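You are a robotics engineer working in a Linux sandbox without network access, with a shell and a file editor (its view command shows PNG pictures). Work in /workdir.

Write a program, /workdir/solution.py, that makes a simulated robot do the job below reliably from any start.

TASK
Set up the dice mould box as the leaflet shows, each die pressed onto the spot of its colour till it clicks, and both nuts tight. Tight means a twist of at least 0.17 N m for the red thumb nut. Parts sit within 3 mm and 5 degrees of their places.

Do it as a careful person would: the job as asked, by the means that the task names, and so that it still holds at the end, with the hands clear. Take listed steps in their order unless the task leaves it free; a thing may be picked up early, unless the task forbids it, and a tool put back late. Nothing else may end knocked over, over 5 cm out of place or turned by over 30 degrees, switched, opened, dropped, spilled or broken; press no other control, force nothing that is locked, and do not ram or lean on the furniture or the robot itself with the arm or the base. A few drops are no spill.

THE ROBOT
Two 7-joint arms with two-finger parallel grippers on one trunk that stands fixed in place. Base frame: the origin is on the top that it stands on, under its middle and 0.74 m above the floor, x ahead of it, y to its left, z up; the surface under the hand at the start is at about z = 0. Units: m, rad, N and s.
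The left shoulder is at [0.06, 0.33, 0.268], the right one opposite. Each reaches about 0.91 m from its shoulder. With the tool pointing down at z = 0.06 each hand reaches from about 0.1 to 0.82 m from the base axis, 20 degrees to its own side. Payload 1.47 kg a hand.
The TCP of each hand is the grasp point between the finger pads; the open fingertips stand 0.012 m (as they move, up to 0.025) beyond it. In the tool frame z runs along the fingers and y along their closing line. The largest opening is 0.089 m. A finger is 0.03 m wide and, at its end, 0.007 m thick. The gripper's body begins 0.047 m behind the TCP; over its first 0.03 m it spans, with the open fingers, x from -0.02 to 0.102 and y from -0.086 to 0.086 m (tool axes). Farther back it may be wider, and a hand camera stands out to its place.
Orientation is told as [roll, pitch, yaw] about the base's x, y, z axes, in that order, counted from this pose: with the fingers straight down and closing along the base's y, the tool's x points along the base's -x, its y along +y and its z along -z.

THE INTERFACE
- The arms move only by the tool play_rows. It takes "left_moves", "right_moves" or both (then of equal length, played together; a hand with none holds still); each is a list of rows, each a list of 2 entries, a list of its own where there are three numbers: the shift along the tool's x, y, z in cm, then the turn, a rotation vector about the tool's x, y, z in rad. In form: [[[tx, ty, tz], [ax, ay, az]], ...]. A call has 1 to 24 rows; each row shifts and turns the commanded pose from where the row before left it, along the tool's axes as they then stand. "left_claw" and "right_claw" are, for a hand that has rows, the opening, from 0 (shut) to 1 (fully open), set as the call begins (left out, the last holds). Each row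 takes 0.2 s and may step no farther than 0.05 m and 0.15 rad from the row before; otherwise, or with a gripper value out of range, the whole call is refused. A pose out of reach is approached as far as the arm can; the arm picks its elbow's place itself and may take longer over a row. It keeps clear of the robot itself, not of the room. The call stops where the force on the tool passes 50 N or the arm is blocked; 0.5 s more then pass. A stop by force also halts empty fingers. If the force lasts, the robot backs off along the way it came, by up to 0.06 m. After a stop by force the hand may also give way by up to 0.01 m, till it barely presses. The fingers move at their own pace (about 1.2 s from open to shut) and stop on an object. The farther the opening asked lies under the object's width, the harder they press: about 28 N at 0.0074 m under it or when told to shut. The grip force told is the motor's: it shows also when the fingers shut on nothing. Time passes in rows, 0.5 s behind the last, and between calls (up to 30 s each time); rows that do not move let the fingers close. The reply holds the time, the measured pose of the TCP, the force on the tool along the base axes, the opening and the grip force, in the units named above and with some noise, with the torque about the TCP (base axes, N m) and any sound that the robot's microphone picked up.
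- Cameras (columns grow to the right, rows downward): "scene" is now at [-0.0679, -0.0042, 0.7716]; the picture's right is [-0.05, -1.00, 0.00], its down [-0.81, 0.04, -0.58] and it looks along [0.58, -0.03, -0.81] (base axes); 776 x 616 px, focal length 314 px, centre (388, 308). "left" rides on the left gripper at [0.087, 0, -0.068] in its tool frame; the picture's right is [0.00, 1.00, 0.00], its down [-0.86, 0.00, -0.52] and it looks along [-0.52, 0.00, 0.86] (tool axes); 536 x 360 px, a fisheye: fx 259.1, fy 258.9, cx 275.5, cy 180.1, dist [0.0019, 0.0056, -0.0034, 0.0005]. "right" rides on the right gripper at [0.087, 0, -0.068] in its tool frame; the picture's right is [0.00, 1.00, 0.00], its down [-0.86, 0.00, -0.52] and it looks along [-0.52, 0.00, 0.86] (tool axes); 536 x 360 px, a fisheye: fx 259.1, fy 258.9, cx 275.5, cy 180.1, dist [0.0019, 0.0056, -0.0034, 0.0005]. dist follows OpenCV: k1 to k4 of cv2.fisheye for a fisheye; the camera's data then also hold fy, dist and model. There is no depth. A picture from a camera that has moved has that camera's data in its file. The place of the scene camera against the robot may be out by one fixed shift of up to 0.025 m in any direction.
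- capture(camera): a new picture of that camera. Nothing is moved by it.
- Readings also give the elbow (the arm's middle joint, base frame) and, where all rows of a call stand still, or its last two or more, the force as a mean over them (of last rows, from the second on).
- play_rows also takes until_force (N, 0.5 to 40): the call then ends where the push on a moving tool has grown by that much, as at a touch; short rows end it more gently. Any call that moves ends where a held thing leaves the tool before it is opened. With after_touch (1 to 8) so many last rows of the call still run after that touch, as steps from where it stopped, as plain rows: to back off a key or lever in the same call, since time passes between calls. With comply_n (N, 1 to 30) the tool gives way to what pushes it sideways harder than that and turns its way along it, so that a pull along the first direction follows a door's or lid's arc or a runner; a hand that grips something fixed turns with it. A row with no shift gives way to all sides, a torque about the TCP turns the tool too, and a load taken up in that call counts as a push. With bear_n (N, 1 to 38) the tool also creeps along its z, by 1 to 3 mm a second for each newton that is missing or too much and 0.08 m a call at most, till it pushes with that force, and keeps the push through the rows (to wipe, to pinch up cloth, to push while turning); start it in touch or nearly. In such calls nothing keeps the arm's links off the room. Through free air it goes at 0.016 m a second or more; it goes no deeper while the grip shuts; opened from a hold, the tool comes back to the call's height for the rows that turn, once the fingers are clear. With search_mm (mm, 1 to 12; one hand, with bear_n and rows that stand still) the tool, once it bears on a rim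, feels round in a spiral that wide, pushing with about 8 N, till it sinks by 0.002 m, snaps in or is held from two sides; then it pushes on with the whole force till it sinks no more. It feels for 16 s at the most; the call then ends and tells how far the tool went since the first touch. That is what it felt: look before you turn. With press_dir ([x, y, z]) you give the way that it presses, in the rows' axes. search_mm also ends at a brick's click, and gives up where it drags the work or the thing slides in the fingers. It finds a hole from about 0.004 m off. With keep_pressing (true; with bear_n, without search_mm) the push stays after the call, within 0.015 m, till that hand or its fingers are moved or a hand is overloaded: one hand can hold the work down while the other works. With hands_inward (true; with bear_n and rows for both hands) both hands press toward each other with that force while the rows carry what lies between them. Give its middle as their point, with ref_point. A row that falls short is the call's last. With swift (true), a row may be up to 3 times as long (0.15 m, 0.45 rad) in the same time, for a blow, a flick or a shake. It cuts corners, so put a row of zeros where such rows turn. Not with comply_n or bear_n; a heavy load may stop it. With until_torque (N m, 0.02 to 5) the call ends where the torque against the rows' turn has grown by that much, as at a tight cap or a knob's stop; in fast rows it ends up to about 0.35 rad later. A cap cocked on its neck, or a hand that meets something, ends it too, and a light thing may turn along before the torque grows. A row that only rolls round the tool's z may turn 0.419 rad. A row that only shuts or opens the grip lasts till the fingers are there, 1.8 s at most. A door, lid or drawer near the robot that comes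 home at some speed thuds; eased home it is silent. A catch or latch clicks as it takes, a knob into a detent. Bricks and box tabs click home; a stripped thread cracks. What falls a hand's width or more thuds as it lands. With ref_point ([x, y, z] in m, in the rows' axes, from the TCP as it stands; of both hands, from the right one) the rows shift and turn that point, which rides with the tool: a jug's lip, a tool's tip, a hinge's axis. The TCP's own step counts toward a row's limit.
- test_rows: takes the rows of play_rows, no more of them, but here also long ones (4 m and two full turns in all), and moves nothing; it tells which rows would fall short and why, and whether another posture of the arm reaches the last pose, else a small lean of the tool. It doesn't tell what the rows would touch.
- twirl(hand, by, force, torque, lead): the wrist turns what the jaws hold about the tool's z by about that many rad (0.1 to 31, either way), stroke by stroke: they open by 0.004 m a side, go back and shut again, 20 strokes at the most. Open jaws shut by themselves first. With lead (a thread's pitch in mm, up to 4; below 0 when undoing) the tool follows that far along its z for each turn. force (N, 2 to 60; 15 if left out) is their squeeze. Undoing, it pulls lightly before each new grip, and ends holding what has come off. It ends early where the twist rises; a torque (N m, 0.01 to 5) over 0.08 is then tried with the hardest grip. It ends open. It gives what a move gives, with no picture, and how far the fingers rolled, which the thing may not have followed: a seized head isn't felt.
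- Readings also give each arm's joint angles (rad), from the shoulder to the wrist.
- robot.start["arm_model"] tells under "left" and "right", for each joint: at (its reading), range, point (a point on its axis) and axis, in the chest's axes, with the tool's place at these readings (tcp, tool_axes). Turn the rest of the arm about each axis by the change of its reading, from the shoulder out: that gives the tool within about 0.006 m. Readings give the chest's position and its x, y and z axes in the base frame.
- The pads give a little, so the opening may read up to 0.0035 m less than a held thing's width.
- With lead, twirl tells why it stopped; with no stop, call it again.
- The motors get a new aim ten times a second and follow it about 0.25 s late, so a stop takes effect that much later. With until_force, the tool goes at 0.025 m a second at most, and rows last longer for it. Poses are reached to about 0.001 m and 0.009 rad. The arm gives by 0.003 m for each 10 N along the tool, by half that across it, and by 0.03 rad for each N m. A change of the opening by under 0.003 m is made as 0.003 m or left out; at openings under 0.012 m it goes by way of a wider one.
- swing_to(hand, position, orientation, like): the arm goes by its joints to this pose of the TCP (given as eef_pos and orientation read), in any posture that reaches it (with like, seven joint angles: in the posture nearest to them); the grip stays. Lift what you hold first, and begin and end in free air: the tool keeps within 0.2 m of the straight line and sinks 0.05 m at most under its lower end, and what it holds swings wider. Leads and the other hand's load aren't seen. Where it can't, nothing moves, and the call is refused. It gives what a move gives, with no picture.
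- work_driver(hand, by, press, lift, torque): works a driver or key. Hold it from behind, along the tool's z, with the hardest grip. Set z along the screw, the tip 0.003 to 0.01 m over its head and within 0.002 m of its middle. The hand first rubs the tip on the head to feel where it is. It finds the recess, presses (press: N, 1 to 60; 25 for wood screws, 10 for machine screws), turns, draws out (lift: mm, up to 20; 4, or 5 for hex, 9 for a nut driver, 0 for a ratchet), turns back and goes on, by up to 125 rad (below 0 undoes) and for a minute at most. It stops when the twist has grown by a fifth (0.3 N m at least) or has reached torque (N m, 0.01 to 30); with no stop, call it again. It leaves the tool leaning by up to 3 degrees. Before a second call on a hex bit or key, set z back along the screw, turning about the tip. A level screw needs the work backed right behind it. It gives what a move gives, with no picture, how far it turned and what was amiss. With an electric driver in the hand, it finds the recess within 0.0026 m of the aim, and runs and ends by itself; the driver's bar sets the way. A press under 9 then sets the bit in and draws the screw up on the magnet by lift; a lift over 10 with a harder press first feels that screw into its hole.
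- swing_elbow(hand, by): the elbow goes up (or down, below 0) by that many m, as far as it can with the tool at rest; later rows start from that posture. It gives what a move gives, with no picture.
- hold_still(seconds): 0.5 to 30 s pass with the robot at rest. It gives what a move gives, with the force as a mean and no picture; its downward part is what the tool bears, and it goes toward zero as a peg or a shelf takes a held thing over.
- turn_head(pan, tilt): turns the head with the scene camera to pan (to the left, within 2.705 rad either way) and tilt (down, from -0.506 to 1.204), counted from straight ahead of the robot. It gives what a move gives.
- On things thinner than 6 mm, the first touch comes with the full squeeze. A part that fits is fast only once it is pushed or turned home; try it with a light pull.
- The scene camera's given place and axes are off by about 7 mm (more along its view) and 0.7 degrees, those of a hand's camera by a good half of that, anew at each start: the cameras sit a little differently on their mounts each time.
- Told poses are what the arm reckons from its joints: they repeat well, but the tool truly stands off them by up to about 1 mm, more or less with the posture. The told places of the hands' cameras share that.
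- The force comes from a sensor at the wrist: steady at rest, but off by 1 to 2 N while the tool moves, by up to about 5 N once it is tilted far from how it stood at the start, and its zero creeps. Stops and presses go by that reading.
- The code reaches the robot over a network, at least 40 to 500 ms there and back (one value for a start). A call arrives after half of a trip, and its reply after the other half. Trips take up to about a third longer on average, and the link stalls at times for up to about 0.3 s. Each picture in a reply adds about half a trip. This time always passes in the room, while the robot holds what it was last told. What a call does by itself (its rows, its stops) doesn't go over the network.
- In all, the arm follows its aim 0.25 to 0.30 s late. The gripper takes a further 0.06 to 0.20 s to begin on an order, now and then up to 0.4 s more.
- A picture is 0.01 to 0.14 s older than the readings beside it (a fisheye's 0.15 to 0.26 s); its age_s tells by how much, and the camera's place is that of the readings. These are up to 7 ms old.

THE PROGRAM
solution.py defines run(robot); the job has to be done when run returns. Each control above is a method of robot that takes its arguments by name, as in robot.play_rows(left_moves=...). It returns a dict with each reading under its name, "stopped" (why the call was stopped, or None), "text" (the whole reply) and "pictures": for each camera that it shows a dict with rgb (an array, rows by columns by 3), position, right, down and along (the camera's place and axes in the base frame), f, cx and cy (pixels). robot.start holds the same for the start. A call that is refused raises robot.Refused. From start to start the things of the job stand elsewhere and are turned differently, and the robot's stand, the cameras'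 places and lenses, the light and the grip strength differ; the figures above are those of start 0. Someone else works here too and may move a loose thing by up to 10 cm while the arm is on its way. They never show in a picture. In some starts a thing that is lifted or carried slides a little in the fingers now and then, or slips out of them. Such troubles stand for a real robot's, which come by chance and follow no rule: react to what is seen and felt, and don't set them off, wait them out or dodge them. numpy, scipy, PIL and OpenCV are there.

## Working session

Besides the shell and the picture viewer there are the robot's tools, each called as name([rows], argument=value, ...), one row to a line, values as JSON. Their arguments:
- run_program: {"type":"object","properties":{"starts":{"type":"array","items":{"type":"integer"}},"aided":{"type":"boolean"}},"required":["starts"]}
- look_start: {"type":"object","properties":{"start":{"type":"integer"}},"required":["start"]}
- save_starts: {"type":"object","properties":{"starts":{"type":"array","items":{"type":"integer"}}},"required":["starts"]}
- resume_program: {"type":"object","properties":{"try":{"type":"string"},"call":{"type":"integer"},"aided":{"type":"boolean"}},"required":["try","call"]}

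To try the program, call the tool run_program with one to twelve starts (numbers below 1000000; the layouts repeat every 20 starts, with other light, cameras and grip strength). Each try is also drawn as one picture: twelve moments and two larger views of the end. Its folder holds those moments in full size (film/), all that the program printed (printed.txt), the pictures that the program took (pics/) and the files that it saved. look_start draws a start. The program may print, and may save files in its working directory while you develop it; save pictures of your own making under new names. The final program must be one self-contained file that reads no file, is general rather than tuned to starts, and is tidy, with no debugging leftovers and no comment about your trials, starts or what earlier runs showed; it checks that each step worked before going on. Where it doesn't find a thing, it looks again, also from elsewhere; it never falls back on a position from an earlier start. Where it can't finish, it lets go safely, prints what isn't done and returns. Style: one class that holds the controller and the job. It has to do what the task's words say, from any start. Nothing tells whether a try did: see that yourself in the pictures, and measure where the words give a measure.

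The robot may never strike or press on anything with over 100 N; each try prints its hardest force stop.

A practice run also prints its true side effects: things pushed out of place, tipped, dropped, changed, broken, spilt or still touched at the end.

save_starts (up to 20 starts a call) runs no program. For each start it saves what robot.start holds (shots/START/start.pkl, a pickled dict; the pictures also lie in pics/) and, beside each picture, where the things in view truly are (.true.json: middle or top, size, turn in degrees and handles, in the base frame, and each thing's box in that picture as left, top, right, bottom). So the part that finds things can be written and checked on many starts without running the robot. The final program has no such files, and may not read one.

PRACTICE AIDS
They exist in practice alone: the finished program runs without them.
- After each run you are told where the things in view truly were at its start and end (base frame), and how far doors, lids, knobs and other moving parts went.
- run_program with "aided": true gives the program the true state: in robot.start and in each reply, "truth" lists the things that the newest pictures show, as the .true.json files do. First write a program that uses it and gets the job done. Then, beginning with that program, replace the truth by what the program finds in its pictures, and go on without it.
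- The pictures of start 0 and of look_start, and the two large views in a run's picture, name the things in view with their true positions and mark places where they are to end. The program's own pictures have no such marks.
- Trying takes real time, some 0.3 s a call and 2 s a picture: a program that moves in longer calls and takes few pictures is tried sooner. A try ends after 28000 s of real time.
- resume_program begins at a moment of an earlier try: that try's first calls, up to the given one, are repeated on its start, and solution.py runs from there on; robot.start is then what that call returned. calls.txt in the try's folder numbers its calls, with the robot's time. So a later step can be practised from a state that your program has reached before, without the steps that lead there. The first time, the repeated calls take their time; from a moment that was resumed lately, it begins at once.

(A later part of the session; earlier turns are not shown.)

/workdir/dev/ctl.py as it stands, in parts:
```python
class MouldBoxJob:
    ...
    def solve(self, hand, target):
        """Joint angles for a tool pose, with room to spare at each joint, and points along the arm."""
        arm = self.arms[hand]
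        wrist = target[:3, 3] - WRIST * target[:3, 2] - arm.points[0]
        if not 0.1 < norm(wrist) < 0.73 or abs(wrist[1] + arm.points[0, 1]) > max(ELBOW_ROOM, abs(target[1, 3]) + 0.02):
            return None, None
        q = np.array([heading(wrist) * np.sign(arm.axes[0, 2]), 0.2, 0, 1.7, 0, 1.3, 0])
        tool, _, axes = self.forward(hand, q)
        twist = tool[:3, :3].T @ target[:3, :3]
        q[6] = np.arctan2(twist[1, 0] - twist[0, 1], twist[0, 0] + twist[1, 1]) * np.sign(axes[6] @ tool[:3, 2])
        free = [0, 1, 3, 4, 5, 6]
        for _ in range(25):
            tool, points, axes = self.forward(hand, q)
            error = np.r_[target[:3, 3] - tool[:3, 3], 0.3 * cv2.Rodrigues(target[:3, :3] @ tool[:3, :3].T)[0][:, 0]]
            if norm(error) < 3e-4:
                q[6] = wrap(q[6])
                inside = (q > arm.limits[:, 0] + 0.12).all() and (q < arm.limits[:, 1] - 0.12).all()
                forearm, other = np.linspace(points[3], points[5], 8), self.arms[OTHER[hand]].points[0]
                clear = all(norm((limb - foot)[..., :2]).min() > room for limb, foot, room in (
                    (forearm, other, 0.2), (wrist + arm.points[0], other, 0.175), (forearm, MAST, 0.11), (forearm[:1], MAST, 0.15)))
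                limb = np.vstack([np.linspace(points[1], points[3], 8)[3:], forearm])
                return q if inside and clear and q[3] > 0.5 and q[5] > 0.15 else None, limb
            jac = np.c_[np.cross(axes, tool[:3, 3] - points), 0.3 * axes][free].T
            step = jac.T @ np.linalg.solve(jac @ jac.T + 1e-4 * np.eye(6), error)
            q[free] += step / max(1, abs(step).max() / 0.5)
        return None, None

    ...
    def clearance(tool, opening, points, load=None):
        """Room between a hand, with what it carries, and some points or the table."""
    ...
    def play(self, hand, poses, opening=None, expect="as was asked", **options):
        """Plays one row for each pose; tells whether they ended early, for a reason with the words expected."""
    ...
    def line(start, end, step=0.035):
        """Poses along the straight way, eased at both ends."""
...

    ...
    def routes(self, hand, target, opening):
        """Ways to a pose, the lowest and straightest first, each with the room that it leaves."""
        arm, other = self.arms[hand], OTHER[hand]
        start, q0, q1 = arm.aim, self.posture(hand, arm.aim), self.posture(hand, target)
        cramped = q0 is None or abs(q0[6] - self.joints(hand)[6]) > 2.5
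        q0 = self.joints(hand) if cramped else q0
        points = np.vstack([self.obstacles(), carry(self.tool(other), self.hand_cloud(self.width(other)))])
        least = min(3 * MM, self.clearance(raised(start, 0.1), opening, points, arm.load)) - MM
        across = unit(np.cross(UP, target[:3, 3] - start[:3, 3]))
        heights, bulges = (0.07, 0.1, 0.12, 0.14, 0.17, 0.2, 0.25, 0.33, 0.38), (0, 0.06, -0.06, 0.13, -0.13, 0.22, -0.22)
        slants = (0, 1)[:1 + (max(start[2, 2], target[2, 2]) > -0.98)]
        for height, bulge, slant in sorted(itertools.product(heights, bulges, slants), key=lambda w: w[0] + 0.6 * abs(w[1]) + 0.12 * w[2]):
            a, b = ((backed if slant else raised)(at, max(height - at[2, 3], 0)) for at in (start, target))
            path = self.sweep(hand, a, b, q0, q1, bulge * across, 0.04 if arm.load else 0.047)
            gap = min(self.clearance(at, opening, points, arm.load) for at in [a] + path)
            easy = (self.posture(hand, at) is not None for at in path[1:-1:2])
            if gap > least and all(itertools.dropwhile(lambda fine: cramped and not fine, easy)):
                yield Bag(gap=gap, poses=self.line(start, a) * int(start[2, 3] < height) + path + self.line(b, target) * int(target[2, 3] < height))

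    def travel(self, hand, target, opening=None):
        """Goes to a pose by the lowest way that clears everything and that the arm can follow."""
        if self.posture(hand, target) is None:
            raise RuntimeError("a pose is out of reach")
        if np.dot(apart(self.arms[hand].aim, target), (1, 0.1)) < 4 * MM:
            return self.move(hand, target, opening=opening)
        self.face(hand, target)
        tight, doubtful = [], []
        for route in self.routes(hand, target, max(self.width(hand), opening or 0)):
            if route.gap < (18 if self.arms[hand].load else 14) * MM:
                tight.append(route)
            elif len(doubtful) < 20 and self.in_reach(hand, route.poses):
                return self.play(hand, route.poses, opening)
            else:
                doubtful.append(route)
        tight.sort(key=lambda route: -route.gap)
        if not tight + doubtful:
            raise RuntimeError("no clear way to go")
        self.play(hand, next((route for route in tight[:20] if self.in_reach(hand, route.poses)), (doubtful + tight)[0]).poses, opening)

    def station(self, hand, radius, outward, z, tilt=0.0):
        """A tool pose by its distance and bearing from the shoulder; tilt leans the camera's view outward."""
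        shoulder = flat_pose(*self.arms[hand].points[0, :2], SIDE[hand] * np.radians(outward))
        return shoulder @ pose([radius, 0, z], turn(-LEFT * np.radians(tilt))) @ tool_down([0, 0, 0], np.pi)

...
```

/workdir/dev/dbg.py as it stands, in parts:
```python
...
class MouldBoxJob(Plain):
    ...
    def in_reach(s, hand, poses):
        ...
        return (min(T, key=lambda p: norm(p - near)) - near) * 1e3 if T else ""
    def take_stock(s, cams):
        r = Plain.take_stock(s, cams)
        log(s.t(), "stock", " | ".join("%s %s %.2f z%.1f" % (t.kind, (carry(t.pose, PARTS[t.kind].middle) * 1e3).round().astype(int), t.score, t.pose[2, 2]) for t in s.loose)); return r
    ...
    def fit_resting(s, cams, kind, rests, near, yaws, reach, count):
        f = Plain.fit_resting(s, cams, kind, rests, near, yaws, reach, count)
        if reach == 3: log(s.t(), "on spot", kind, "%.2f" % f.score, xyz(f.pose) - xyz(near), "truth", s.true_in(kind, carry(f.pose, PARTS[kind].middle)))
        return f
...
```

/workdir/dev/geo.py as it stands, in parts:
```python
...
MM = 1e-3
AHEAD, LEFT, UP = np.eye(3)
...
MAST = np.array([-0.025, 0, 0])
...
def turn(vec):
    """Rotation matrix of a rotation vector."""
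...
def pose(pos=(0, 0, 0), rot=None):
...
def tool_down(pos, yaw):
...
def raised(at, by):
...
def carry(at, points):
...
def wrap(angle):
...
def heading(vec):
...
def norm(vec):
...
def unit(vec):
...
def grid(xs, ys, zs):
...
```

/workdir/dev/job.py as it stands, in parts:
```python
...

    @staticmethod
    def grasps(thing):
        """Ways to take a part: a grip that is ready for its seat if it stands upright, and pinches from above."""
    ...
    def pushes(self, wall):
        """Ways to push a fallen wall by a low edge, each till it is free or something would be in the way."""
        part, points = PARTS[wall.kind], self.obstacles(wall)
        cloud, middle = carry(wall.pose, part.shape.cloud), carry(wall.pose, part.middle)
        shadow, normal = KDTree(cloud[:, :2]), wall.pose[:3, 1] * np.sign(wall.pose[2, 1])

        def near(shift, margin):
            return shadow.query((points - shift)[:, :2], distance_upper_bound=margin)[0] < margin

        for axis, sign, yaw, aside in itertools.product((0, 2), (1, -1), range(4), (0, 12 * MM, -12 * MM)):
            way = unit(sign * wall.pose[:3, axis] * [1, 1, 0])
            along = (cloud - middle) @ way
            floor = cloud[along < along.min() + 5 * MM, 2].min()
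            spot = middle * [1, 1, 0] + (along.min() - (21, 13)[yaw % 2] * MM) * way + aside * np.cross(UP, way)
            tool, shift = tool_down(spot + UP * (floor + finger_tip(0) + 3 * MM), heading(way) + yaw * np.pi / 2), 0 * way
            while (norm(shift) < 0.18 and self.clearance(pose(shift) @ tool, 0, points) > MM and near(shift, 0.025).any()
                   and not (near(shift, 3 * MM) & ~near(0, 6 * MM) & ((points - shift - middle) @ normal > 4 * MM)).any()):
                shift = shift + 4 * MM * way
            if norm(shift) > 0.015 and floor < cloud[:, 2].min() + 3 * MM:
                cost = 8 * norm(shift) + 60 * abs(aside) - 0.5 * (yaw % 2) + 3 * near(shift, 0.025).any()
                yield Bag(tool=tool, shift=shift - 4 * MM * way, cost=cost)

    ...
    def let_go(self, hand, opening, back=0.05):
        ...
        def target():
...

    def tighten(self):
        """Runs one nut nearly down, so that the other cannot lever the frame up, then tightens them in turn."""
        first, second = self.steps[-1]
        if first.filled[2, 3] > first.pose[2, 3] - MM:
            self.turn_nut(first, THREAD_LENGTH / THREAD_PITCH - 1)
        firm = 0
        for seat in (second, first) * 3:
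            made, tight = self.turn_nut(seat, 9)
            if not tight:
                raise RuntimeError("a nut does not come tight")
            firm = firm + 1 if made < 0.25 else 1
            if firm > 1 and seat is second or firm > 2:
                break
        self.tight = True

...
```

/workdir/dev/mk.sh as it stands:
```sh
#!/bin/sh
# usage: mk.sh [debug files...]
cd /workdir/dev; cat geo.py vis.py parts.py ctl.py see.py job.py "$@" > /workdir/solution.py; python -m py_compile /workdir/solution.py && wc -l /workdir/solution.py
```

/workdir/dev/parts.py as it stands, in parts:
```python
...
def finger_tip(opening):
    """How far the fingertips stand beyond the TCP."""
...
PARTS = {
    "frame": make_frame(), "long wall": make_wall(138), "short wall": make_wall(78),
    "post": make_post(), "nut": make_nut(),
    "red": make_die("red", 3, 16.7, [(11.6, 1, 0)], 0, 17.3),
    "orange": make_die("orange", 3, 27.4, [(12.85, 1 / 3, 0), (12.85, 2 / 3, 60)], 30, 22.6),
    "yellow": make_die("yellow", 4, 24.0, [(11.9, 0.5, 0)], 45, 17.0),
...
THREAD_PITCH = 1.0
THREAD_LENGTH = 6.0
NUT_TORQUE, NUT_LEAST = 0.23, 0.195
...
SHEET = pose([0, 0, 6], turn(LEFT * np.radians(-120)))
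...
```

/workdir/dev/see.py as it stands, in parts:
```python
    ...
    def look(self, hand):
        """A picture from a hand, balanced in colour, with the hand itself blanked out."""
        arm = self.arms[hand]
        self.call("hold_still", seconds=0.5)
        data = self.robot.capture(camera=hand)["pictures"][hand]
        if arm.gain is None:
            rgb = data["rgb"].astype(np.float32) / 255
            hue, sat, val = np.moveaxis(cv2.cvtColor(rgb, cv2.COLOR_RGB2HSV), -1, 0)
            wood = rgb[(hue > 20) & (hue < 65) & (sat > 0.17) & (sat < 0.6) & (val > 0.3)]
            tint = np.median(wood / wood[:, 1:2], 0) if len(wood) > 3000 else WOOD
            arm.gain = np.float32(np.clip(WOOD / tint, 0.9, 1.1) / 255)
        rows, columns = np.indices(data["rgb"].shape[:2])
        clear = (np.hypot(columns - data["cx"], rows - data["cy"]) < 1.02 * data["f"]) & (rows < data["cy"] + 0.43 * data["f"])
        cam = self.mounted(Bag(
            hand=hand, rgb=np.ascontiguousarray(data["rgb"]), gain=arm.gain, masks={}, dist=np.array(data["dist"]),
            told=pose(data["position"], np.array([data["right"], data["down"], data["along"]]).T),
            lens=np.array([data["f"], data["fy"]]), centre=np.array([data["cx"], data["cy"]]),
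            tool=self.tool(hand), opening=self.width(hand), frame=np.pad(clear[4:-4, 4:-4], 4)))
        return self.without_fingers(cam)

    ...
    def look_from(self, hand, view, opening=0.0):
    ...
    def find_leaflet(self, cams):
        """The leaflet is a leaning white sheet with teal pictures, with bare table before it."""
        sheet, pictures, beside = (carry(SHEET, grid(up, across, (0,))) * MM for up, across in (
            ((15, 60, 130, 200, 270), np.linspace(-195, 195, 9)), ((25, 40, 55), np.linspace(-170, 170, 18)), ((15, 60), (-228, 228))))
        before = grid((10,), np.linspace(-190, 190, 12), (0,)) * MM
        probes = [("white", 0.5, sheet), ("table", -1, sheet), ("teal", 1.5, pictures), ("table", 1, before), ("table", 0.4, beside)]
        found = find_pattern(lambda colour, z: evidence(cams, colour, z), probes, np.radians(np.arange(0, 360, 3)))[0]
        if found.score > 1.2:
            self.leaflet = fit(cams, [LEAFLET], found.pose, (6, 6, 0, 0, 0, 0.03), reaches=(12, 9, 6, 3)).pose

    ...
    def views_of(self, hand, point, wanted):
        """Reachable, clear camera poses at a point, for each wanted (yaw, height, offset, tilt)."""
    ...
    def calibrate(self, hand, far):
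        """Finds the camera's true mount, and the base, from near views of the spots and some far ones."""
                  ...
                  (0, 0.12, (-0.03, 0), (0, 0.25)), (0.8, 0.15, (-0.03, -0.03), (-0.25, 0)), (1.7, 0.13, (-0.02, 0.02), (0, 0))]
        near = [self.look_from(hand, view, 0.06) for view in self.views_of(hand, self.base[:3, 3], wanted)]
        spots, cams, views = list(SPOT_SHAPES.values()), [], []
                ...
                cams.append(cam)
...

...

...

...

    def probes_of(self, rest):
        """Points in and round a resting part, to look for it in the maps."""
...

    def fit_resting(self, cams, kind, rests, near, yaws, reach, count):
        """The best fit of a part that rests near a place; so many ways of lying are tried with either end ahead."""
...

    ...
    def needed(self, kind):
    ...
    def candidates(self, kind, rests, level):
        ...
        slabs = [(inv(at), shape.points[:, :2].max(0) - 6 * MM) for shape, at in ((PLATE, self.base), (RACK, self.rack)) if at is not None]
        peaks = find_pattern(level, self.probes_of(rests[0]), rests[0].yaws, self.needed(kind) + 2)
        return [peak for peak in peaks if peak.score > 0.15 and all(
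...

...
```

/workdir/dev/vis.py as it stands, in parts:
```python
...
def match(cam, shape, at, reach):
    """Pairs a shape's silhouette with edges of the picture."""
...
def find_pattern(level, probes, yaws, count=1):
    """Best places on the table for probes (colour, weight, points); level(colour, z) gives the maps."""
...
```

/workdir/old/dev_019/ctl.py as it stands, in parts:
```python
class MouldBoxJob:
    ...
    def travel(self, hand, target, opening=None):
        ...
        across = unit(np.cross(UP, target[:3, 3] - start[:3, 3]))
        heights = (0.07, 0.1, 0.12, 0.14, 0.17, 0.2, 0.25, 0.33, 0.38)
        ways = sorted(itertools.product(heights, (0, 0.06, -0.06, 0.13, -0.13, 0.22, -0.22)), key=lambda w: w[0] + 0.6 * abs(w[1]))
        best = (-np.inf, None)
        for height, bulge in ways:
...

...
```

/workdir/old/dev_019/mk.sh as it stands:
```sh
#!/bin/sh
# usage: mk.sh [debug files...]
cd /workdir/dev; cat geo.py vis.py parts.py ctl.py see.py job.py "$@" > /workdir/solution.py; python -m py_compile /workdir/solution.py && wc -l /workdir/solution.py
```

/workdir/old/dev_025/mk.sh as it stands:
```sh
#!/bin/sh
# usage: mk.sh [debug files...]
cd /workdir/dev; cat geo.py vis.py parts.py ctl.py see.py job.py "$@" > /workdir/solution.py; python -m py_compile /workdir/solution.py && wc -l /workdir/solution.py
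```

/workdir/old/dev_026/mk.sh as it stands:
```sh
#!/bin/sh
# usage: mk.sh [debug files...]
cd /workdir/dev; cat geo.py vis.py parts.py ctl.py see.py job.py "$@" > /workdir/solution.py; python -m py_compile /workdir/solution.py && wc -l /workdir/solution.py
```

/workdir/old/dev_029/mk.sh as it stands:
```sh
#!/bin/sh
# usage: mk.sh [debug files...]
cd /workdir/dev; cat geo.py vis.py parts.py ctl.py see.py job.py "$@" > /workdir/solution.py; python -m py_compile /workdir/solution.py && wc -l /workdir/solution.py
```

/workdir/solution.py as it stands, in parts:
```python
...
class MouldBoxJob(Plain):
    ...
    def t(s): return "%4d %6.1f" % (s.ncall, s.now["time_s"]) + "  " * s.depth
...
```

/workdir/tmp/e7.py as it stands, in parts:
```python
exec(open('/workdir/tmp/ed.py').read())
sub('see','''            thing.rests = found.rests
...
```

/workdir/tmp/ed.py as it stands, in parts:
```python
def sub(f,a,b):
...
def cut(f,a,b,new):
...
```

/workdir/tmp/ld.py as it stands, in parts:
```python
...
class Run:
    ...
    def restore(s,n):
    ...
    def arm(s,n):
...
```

```bash
cd /workdir && sh dev/mk.sh && python - <<'E'
import ast,re,collections
s=open('solution.py').read(); t=ast.parse(s)
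names=[n.name for n in ast.walk(t) if isinstance(n,(ast.FunctionDef,ast.ClassDef))]
names+=[x.id for n in t.body if isinstance(n,ast.Assign) for tg in n.targets for x in ast.walk(tg) if isinstance(x,ast.Name)]
names+=['itertools','re','KDTree','ConvexHull','Rotation']
print('unused:',[n for n in names if len(re.findall(r'\b'+n+r'\b',s))<2])
for f in ast.walk(t):
    if isinstance(f,ast.FunctionDef):
        st={x.id for x in ast.walk(f) if isinstance(x,ast.Name) and isinstance(x.ctx,ast.Store)}|{a.arg for a in f.args.args}
        ld={x.id for x in ast.walk(f) if isinstance(x,ast.Name) and isinstance(x.ctx,ast.Load)}
        if st-ld-{'_'}: print(f.name,st-ld-{'_'})
kw={k.arg for n in ast.walk(t) if isinstance(n,ast.Call) and getattr(n.func,'id','')=='Bag' for k in n.keywords if k.arg}
at={n.attr for n in ast.walk(t) if isinstance(n,ast.Attribute) and isinstance(n.ctx,ast.Load)}
print('bag fields unused',kw-at)
print(collections.Counter(min(len(l)//10*10,150) for l in s.splitlines() if len(l)>=120))
print([ (f.name) for f in ast.walk(t) if isinstance(f,ast.FunctionDef) and not ast.get_docstring(f) and f.end_lineno-f.lineno>6])
E
grep -n "#" solution.py | grep -v -- "-----"; grep -n -i "truth\|open(\|pickle\|trial\|debug\|print(" solution.py
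```

```text
1848 /workdir/solution.py
unused: ['run', '__init__']
probes_of {'self'}
fit_resting {'self'}
bag fields unused set()
Counter({120: 41, 130: 26, 140: 6})
['__init__']
127:# Hue range in degrees of each colour, and the saturation or else the chroma that it has at least.
513:# The mould base, in its own axes from the middle of its underside.
526:# The leaflet on its stand, from the table under the middle of its lower edge, facing along x.
532:# The leaflet's steps; each seat is (part, x, y, z, yaw in degrees) on the base.
543:# Where each hand waits and looks at the table from: distance and bearing from its shoulder, height and tilt.
1817:                print("Setback:", setback)
1838:                print("Setback:", setback)
1844:        print(f"Not done: {', '.join(missing)}." if missing else "Done.")
```

```bash
cd /workdir && mkdir -p old/dev_039 && cp dev/* old/dev_039/ 2>/dev/null; cat > tmp/wrap.py <<'E'
# wraps long lines of the dev files, keeping the AST
import ast,io,tokenize,textwrap,re
W=120
files=["geo","vis","parts","ctl","see","job"]
src={f:open(f'/workdir/dev/{f}.py').read() for f in files}
def dump(s):
    t=ast.parse(s)
    for n in ast.walk(t):
        if isinstance(n,(ast.FunctionDef,ast.ClassDef,ast.Module)) and ast.get_docstring(n): n.body[0].value.value=" ".join(n.body[0].value.value.split())
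    return ast.dump(t)
MARK="#@@\n"
s=MARK.join(src[f] for f in files); ref=dump(s); skip=set()
while True:
    L=s.split('\n'); k=next((i for i,l in enumerate(L) if len(l)>W and l not in skip),None)
    if k is None: break
    l=L[k]; ind=len(l)-len(l.lstrip())
    toks=list(tokenize.generate_tokens(io.StringIO(s).readline))
    if any(t.type==tokenize.STRING and t.string.startswith('"""') and t.start[0]<=k+1<=t.end[0] for t in toks):
        L[k:k+1]=textwrap.wrap(l,108,subsequent_indent=' '*ind); s='\n'.join(L); continue
    stack=[];c=[];prev=None;first=None;last=None
    for t in toks:
        if t.start[0]>k+1: break
        if t.start[0]==k+1:
            if first is None and t.type not in (tokenize.INDENT,tokenize.DEDENT): first=len(stack)
            if prev.end[0]==k+1 and t.string.strip() and prev.string.strip():
                binary=prev.type in (tokenize.NAME,tokenize.NUMBER) and prev.string not in('else','in','return','if','and','or') or prev.string in ')]'
                pri=(0 if t.string=='for' else 0.1 if prev.string==',' else .15 if t.string in('if','else') else .2 if t.string=='or' else .3 if t.string=='and' else .5 if t.string in'+-' and binary else .7 if t.string in ('@','&') else None)
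                if pri is not None and not re.search(r'for [\w, ()]*$',l[:t.start[1]]): c.append((len(stack)+pri,t.start[1],stack[-1] if stack else None))
        if t.type==tokenize.OP and t.string in'([{': stack.append(t.end[1])
        if t.type==tokenize.OP and t.string in')]}': stack.pop()
        prev=t
    last=len(stack); opts=[]
    for pri,col,op in c:
        if op is not None:
            if last and stack[-1]>col: continue
            new=[l[:col].rstrip(),' '*op+l[col:]]
        else:
            m=re.match(r'\s*(return |if |elif |while |[\w., \[\]]+ [+*&]?= )',l)
            if not m or last or first or col<=m.end(): continue
            e=m.end(); colon=l.endswith(':')
            new=[l[:e]+'('+l[e:col].rstrip(),' '*(e+1+4*(e+1==ind+4 and colon))+(l[col:-1]+'):' if colon else l[col:]+')')]; pri+=1.05
        if max(map(len,new))<=W: opts.append((pri+abs(len(new[0])-95)/300+.5*(len(new[1].strip())<14),new))
    for _,new in sorted(opts):
        s2='\n'.join(L[:k]+new+L[k+1:])
        try:
            if dump(s2)==ref: s=s2; print('\n'.join(new)); break
        except SyntaxError: pass
    else: skip.add(l)
assert dump(s)==ref
print('LEFT'); print('\n'.join(skip))
import sys
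if sys.argv[1:]:
    for f,t in zip(files,s.split(MARK)): open(f'/workdir/dev/{f}.py','w').write(t)
E
python tmp/wrap.py
```

```text
        outside, unsure = (cv2.distanceTransform(m, cv2.DIST_L2, 3).clip(0, 300)
                           for m in (other, (1 - mask).astype(np.uint8)))
def make_part(shape, spins, ends, width, tips, turns, rests, pinches, entry, offsets=((0, 0),),
              leans=(0,), crown=(0, 0)):
    return Bag(shape=shape, middle=middle, flips=flips,
               spins=[flat_pose(0, 0, 2 * np.pi * k / spins) for k in range(spins)],
               width=width * MM, grips=grips, rests=rests, entry=entry * MM,
               crown=(crown[0] * MM, 2 * middle[2] - crown[1] * MM),
    return make_part(shape, 24, 1, width, waist - 7.5, turns, rests, pinches, 5,
                     crown=(0, 0) if flat_top else (8, 4 * slope))
    rests = [[resting(shape, turn(LEFT * np.radians(tilt)), period)]
             for tilt, period in ((0, 0.1), (90, 2 * np.pi), (180, 0.1))]
LEAFLET = solid("white",
                *[carry(SHEET, box(a, a + 99, b, b + 105, 0, 5)) for a in (0, 99, 198) for b in (-210, -105, 0, 105)],
MORE_STATIONS = [(0.55, 12, 0.32, -10), (0.6, -20, 0.32, -15), (0.5, -42, 0.32, -10),
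                 (0.3, -10, 0.34, -15), (0.25, 35, 0.34, -15)]
                    (forearm, other, 0.2), (wrist + arm.points[0], other, 0.175), (forearm, MAST,
                                                                                   0.11), (forearm[:1], MAST, 0.15)))
        return np.vstack([grid(*[np.linspace(a, b, int((b - a) / (0.005 if k < 6 else 0.016)) + 2)
                                 for a, b in limits.reshape(3, 2)])
        gap = min(self.clearance(tool, opening, points, load),
                  self.clearance(backed(tool, 0.06), opening, points) - 3 * MM)
        heights, bulges = (0.07, 0.1, 0.12, 0.14, 0.17, 0.2, 0.25, 0.33, 0.38), (0, 0.06, -0.06,
                                                                                 0.13, -0.13, 0.22, -0.22)
        for height, bulge, slant in sorted(itertools.product(heights, bulges, slants),
                                           key=lambda w: w[0] + 0.6 * abs(w[1]) + 0.12 * w[2]):
                yield Bag(gap=gap, poses=self.line(start, a) * int(start[2, 3] < height) + path
                          + self.line(b, target) * int(target[2, 3] < height))
        self.play(hand, next((route for route in tight[:20] if self.in_reach(hand, route.poses)),
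                             (doubtful + tight)[0]).poses, opening)
        clear = (np.hypot(columns - data["cx"], rows - data["cy"]) < 1.02 * data["f"]) & (rows < data["cy"]
                                                                                          + 0.43 * data["f"])
        return Bag(**{**vars(cam), "pose": cam.told @ pose(eye[:3], turn(eye[3:6])),
                      "focal": cam.lens * (1 + eye[6]), "levels": {}})
            ((15, 60, 130, 200, 270),
             np.linspace(-195, 195, 9)), ((25, 40, 55), np.linspace(-170, 170, 18)), ((15, 60), (-228, 228))))
        probes = [("white", 0.5, sheet), ("table", -1, sheet), ("teal", 1.5, pictures),
                  ("table", 1, before), ("table", 0.4, beside)]
        self.table = cv2.dilate(paint(np.zeros(bare.shape, np.float32), places, [slice(None)] * (len(places) > 0)),
                                np.ones((9, 9)))
        cams = [hiding(cam, [(PLATE, self.base)] + [(LEAFLET, self.leaflet)] * (self.leaflet is not None))
                for cam in cams]
            probes.append(("glass", 0.5 if self.needed(kind) else -0.3,
                           np.vstack([carry(slot, along) for slot in slots])))
        found = find_pattern(lambda colour, z: evidence(cams, colour, z) * self.table, probes,
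                             np.radians(np.arange(0, 360, 2)))[0]
        wanted = [(0, 0.2, (0, 0), (0, 0)), (-0.8, 0.15, (-0.03, 0.03), (0.25, 0)),
                  (-1.7, 0.13, (-0.02, -0.02), (0, 0)),
                  (0, 0.12, (-0.03, 0), (0, 0.25)), (0.8, 0.15, (-0.03, -0.03), (-0.25, 0)),
                  (1.7, 0.13, (-0.02, 0.02), (0, 0))]
                views.append(Bag(**{key: np.vstack([getattr(p, key) for p in found.pairs])
                                    for key in ("place", "normal", "edge")}))
            sways = [pose(s[:3]) @ turned_about(cam.tool[:3, 3], turn(s[3:]))
                     for cam, s in zip(cams, x[11:].reshape(-1, 6))]
            return np.concatenate([misfit(self.mounted(cam, x[:7]), s @ base(x), v)
                                   for cam, v, s in zip(cams, views, sways)])
        spread = np.r_[[0.01] * 3, [0.02] * 3, 0.005, 0.03, 0.03, 0.1, 0.4 * MM,
                       ([0.4 * MM] * 3 + [0.002] * 3) * len(cams)]
        points = grid(*[np.arange(-n, n + 1) * 2 * MM for n in (abs(skin[:, :2]).max(0) / 2 / MM).astype(int) + 7],
                      levels)
        return [(rest.look.colour, weight, choose(some)[:40])
                for weight, some in ((1, inside), (-0.6, outside), (-0.4, ends))]
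        slabs = [(inv(at), shape.points[:, :2].max(0) - 6 * MM)
                 for shape, at in ((PLATE, self.base), (RACK, self.rack)) if at is not None]
            (abs(carry(into @ peak.pose @ rests[0].pose, PARTS[kind].shape.cloud)[:, :2]) < half).all(1).mean() < 0.15
                                                                    for into, half in slabs)]
        found = fit(cams, [PARTS["frame"].shape], self.base @ seat.pose, (4, 4, 2, 0.03, 0.03, 0.04),
                    reaches=(12, 9, 6, 3, 2))
                dark = [sample(colour_mask(cam, "dark")
                               + colour_mask(cam, "teal") * (not self.needed("short wall")), at).mean()
        resting_poses = [self.fit_resting(cams, kind, rests, flat_pose(*place[:2], 0, floor * MM),
                                          rests[0].yaws[::2], 14, 2).pose
        for guesses, shift, tilt, worth in ((resting_poses, 1.5, 0.08, 1.15),
                                            (guess_anyhow(cams, part.shape, place), 3, 0.2, 1)):
                found = fit(cams, [part.shape], guess, (3, 3, shift, tilt, tilt, 0.2),
                            pose(carry(guess, part.middle)), (6, 4, 3, 2))
        return Bag(**{**vars(cam), "clear": np.maximum(hiding(cam, others, 1).clear,
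                                                       cam.clear * colour_mask(cam, PARTS[kind].shape.colour))})
                    tried = self.fit_resting(cams, thing.kind, rests, pose(middle * [1, 1, 0]),
                                             rests[0].yaws, 12, 4 + len(rests))
                leaning = fit(cams, [thing.rests[0].look], found.pose, (3, 3, 1, 0.1, 0.1, 0.1),
                              pose(middle), (6, 4, 3, 2))
        for bearing, distance, yaw in itertools.product(np.arange(24) * np.pi / 12, (0.24, 0.3, 0.38),
                                                        (-0.9, -0.45, 0, 0.45, 0.9)):
            return fit(cams, [PARTS[load.kind].shape], raised(tool @ load.hold, -drop),
                       (x, across, z, tilt, pitch, tilt), axes, reaches)
            pinches = [(carry(grip, UP * (finger_tip(part.width) - 8 * MM)), grip[:3, 1], part.width, 4)
                       for grip in part.grips]
        for (point, across, width, cost), sign, lean in itertools.product(pinches, (1, -1)[:2 - upright],
                                                                          (0.3, -0.3, 0)[:3 - upright]):
        costs = [self.strain(hand, self.base @ seat.pose @ spin @ inv(hold), part.width + 6 * MM, points)
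                 for spin in part.spins]
                cost += sum(2.5 + 2 * (apart(tool, way.tool)[1] < 0.2)
                            for tool in self.misses if apart(tool, way.tool)[0] < 0.015)
        return flip, [(grip, 1.5 * max(1 - gap / (4 * MM), 0) + 10 * (1 + grip[2, 2]))
                      for grip, gap in zip(part.grips, gaps) if gap > 0.3 * MM]
                         for z in (0.045, 0.075, 0.11, 0.17) for yaw in (0, 0.4, -0.4, 0.8, -0.8)
                         for roll in (0, 0.4, -0.4, 1.57, -1.57))
            tool, shift = tool_down(spot + UP * (floor + finger_tip(0) + 3 * MM),
                                    heading(way) + yaw * np.pi / 2), 0 * way
            while (norm(shift) < 0.18 and self.clearance(pose(shift) @ tool, 0, points) > MM
                   and near(shift, 0.025).any()
                   and not (near(shift, 3 * MM) & ~near(0, 6 * MM)
                            & ((points - shift - middle) @ normal > 4 * MM)).any()):
        self.take(taker, Bag(kind=load.kind, tool=target(), hold=inv(meeting.grip), width=part.width,
                             ready=True, upright=True))
                        + sum(12 * max(abs(norm(arm.points[0, :2] - (x, y)) - 0.47) - 0.13, 0)
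                              for arm in self.arms.values())
                       for x in np.arange(0.1, 0.75, 0.025)
                       for y in np.arange(-0.5, 0.5, 0.025) if self.room_at(x, y) > room - 0.04)
                 + 100 * max(0.03 - box_gap(np.c_[held.min(0), held.max(0)].reshape(1, 6),
                                            carry(inv(spot @ pose(over[:3, 3])), points)), 0)
        rests = min(part.rests,
                    key=lambda rests: min(abs(rests[0].pose[2, 2] - (at @ flip)[2, 2]) for flip in part.flips))
            if self.play(hand, [pose(arm.aim[:3, 3] + step[:3], turn(step[3:]) @ arm.aim[:3, :3])] * 2,
                         expect="blocked"):
        if (fallen and all(way.cost > AWKWARD for thing in things for way in self.ways(seat, thing, HANDS))
                and any(map(self.shove, fallen))):
            stop = self.call("twirl", hand=hand, by=min(turns - made, 3) * 2 * np.pi, force=15,
                             torque=NUT_TORQUE, lead=THREAD_PITCH)
        seat.filled = raised(seat.filled,
                             max(-made * THREAD_PITCH * MM, seat.pose[2, 3] - seat.filled[2, 3] - THREAD_LENGTH * MM))
        return made, "torque asked" in stop or any(float(twist) > NUT_LEAST
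                                                   for twist in re.findall(r"about ([\d.]+) N m", stop))
LEFT
```

```bash
cd /workdir && python tmp/wrap.py go >/dev/null && python - <<'E'
exec(open('/workdir/tmp/ed.py').read())
cut('ctl',"                clear = all(norm((limb - foot)","                limb = np.vstack","""                rooms = ((forearm, other, 0.2), (wrist + arm.points[0], other, 0.175),
                         (forearm, MAST, 0.11), (forearm[:1], MAST, 0.15))
                clear = all(norm((limb - foot)[..., :2]).min() > room for limb, foot, room in rooms)
""")
cut('ctl',"        heights, bulges = (0.07","        slants =","""        heights = (0.07, 0.1, 0.12, 0.14, 0.17, 0.2, 0.25, 0.33, 0.38)
        bulges = (0, 0.06, -0.06, 0.13, -0.13, 0.22, -0.22)
""")
cut('ctl',"                yield Bag(gap=gap","\n    def travel","""                rise = self.line(start, a) if start[2, 3] < height else []
                descent = self.line(b, target) if target[2, 3] < height else []
                yield Bag(gap=gap, poses=rise + path + descent)
""")
cut('ctl',"        self.play(hand, next((route","\n    def station","""        route = next((route for route in tight[:20] if self.in_reach(hand, route.poses)), (doubtful + tight)[0])
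        self.play(hand, route.poses, opening)
""")
cut('see',"        clear = (np.hypot(columns","        cam = self.mounted","""        clear = np.hypot(columns - data["cx"], rows - data["cy"]) < 1.02 * data["f"]
        clear &= rows < data["cy"] + 0.43 * data["f"]
""")
cut('see',"        sheet, pictures, beside = (","        before = grid","""        sheet = carry(SHEET, grid((15, 60, 130, 200, 270), np.linspace(-195, 195, 9), (0,))) * MM
        pictures = carry(SHEET, grid((25, 40, 55), np.linspace(-170, 170, 18), (0,))) * MM
        beside = carry(SHEET, grid((15, 60), (-228, 228), (0,))) * MM
""")
cut('see',"        wanted = [(0, 0.2, (0, 0)","        near = [self.look_from(hand, view, 0.06) for view in self.views_of(hand, self.base","""        wanted = [(0, 0.2, (0, 0), (0, 0)), (-0.8, 0.15, (-0.03, 0.03), (0.25, 0)),
                  (-1.7, 0.13, (-0.02, -0.02), (0, 0)), (0, 0.12, (-0.03, 0), (0, 0.25)),
                  (0.8, 0.15, (-0.03, -0.03), (-0.25, 0)), (1.7, 0.13, (-0.02, 0.02), (0, 0))]
""")
cut('see',"        peaks = find_pattern(level, self.probes_of","\n    def take_stock","""
        def clear(peak):
            cloud = carry(peak.pose @ rests[0].pose, PARTS[kind].shape.cloud)
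            return all((abs(carry(into, cloud)[:, :2]) < half).all(1).mean() < 0.15 for into, half in slabs)

        peaks = find_pattern(level, self.probes_of(rests[0]), rests[0].yaws, self.needed(kind) + 2)
        return [peak for peak in peaks if peak.score > 0.15 and clear(peak)]
""")
sub('see',"    def probes_of(self, rest):","    @staticmethod\n    def probes_of(rest):")
sub('see',"    def fit_resting(self, cams,","    @staticmethod\n    def fit_resting(cams,")
sub('dbg',"Plain.fit_resting(s, cams","Plain.fit_resting(cams")
cut('job',"        for axis, sign, yaw, aside in","            way = unit(sign","""        def hindered(shift):
            above = (points - shift - middle) @ normal > 4 * MM
            return (near(shift, 3 * MM) & ~near(0, 6 * MM) & above).any()

        for axis, sign, yaw, aside in itertools.product((0, 2), (1, -1), range(4), (0, 12 * MM, -12 * MM)):
""")
cut('job',"            tool, shift = tool_down(spot","                shift = shift + 4","""            tool = tool_down(spot + UP * (floor + finger_tip(0) + 3 * MM), heading(way) + yaw * np.pi / 2)
            shift = np.zeros(3)
            while (norm(shift) < 0.18 and self.clearance(pose(shift) @ tool, 0, points) > MM
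                   and near(shift, 0.025).any() and not hindered(shift)):
""")
cut('job',"        seat.filled = raised(seat.filled,\n","\n    def tighten","""        left = seat.filled[2, 3] - seat.pose[2, 3] + THREAD_LENGTH * MM
        seat.filled = raised(seat.filled, -min(made * THREAD_PITCH * MM, left))
        self.let_go(hand, 0.04, 0.03)
        twists = [float(twist) for twist in re.findall(r"about ([\\d.]+) N m", stop)]
        return made, "torque asked" in stop or max(twists, default=0) > NUT_LEAST
""")
E
sh dev/mk.sh dbg.py && awk 'length>120' dev/geo.py dev/vis.py dev/parts.py dev/ctl.py dev/see.py dev/job.py | wc -l; sh tmp/mk2.sh 0 7 18; OMP_NUM_THREADS=1 timeout 100 python - <<'E'
exec(open('/workdir/tmp/ld.py').read())
r=Run('035_start80'); j=r.restore(23)
w=Bag(kind='short wall',pose=pose((.4127,.4119,.0126),turn(LEFT*-.5)@turn(UP*np.pi/2)@turn(AHEAD*np.pi/2))@pose(-UP*.025))
j.loose=[t for t in j.loose if t.kind!='short wall']
print([(round(float(p.cost),1),round(norm(p.shift)*1e3)) for p in j.pushes(w)])
E
grep -h twirl runs/039_start10[012]/log.txt | sed 's/  */ /g' | cut -c1-250 | head -12
```

```text
2024 /workdir/solution.py
0
      1 == start 7
      1 Done.
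      1 t=1353 calls=791 pics=86 cpu=59 mem=378
      1 == start 18
      1 Done.
      1 t=1500 calls=919 pics=90 cpu=64 mem=383
[(1.6, 112), (1.6, 112), (5.2, 176), (3.9, 76), (5.2, 176), (3.9, 76), (3.3, 32), (4.0, 32), (4.0, 32), (2.7, 24), (3.5, 28), (3.4, 24), (3.3, 32), (4.0, 32), (4.0, 32), (2.7, 24), (3.5, 28), (3.4, 24)]
 886 1271.8 . twirl r 0 by=19 force=15 orque=0.23 lead=1 [434. -41.3 107. ] F [-0. -0.1 -0.2] w38.0 18.326 
 887 1331.7 . twirl r 0 by=13 force=15 orque=0.23 lead=1 [434.6 -40.5 104.6] F [ 0.1 -0.1 -0.3] w38.0 13.09 
 900 1411.7 . twirl l 0 by=19 force=15 orque=0.23 lead=1 [614.9 62.4 107.5] F [0.3 0.6 0.1] w38.0 18.675 
 901 1474.6 . twirl l 0 by=19 force=15 orque=0.23 lead=1 [614.3 62.7 105.9] F [ 0.2 0.4 -0.1] w38.0 15.708 
 902 1509.9 . twirl l 0 by=19 force=15 orque=0.23 lead=1 [614.2 62.7 104.7] F [ 0.6 0.5 -0.1] w37.6 the twist at the wrist rose to the torque asked for 4.067 
 915 1563.5 . twirl r 0 by=19 force=15 orque=0.23 lead=1 [434. -41.1 105.1] F [ 0.4 -0. -0.2] w38.0 the twist at the wrist rose to the torque asked for 5.812 
 930 1595.7 . twirl l 0 by=19 force=15 orque=0.23 lead=1 [615.3 62.9 104. ] F [ 0.2 0.2 -0.2] w37.6 the twist at the wrist rose to the torque asked for 0.0 
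 944 1394.0 . twirl l 0 by=19 force=15 orque=0.23 lead=1 [523.3 74. 108.4] F [ 0.1 0.1 -0.5] w37.6 18.85 
 945 1445.7 . twirl l 0 by=13 force=15 orque=0.23 lead=1 [523.4 73.6 106. ] F [ 0.3 -0.1 -0.7] w37.6 12.566 
 959 1531.9 . twirl r 0 by=19 force=15 orque=0.23 lead=1 [376.2 -73.5 107.3] F [ 0.3 -0.4 -0.1] w37.6 18.5 
 960 1594.2 . twirl r 0 by=19 force=15 orque=0.23 lead=1 [376.2 -74. 105. ] F [ 0.1 -0.3 0.1] w37.6 15.708 
 961 1630.0 . twirl r 0 by=19 force=15 orque=0.23 lead=1 [375.8 -73.5 104.2] F [ 0.4 -0.2 -0.2] w37.6 the twist at the wrist rose to the torque asked for 4.468 
```

```bash
cd /workdir && sh dev/mk.sh && cp solution.py old/final_a.py && md5sum solution.py
```

```text
1921 /workdir/solution.py
8e3d3bb6f16c20178c336fa7432a534b  solution.py
```

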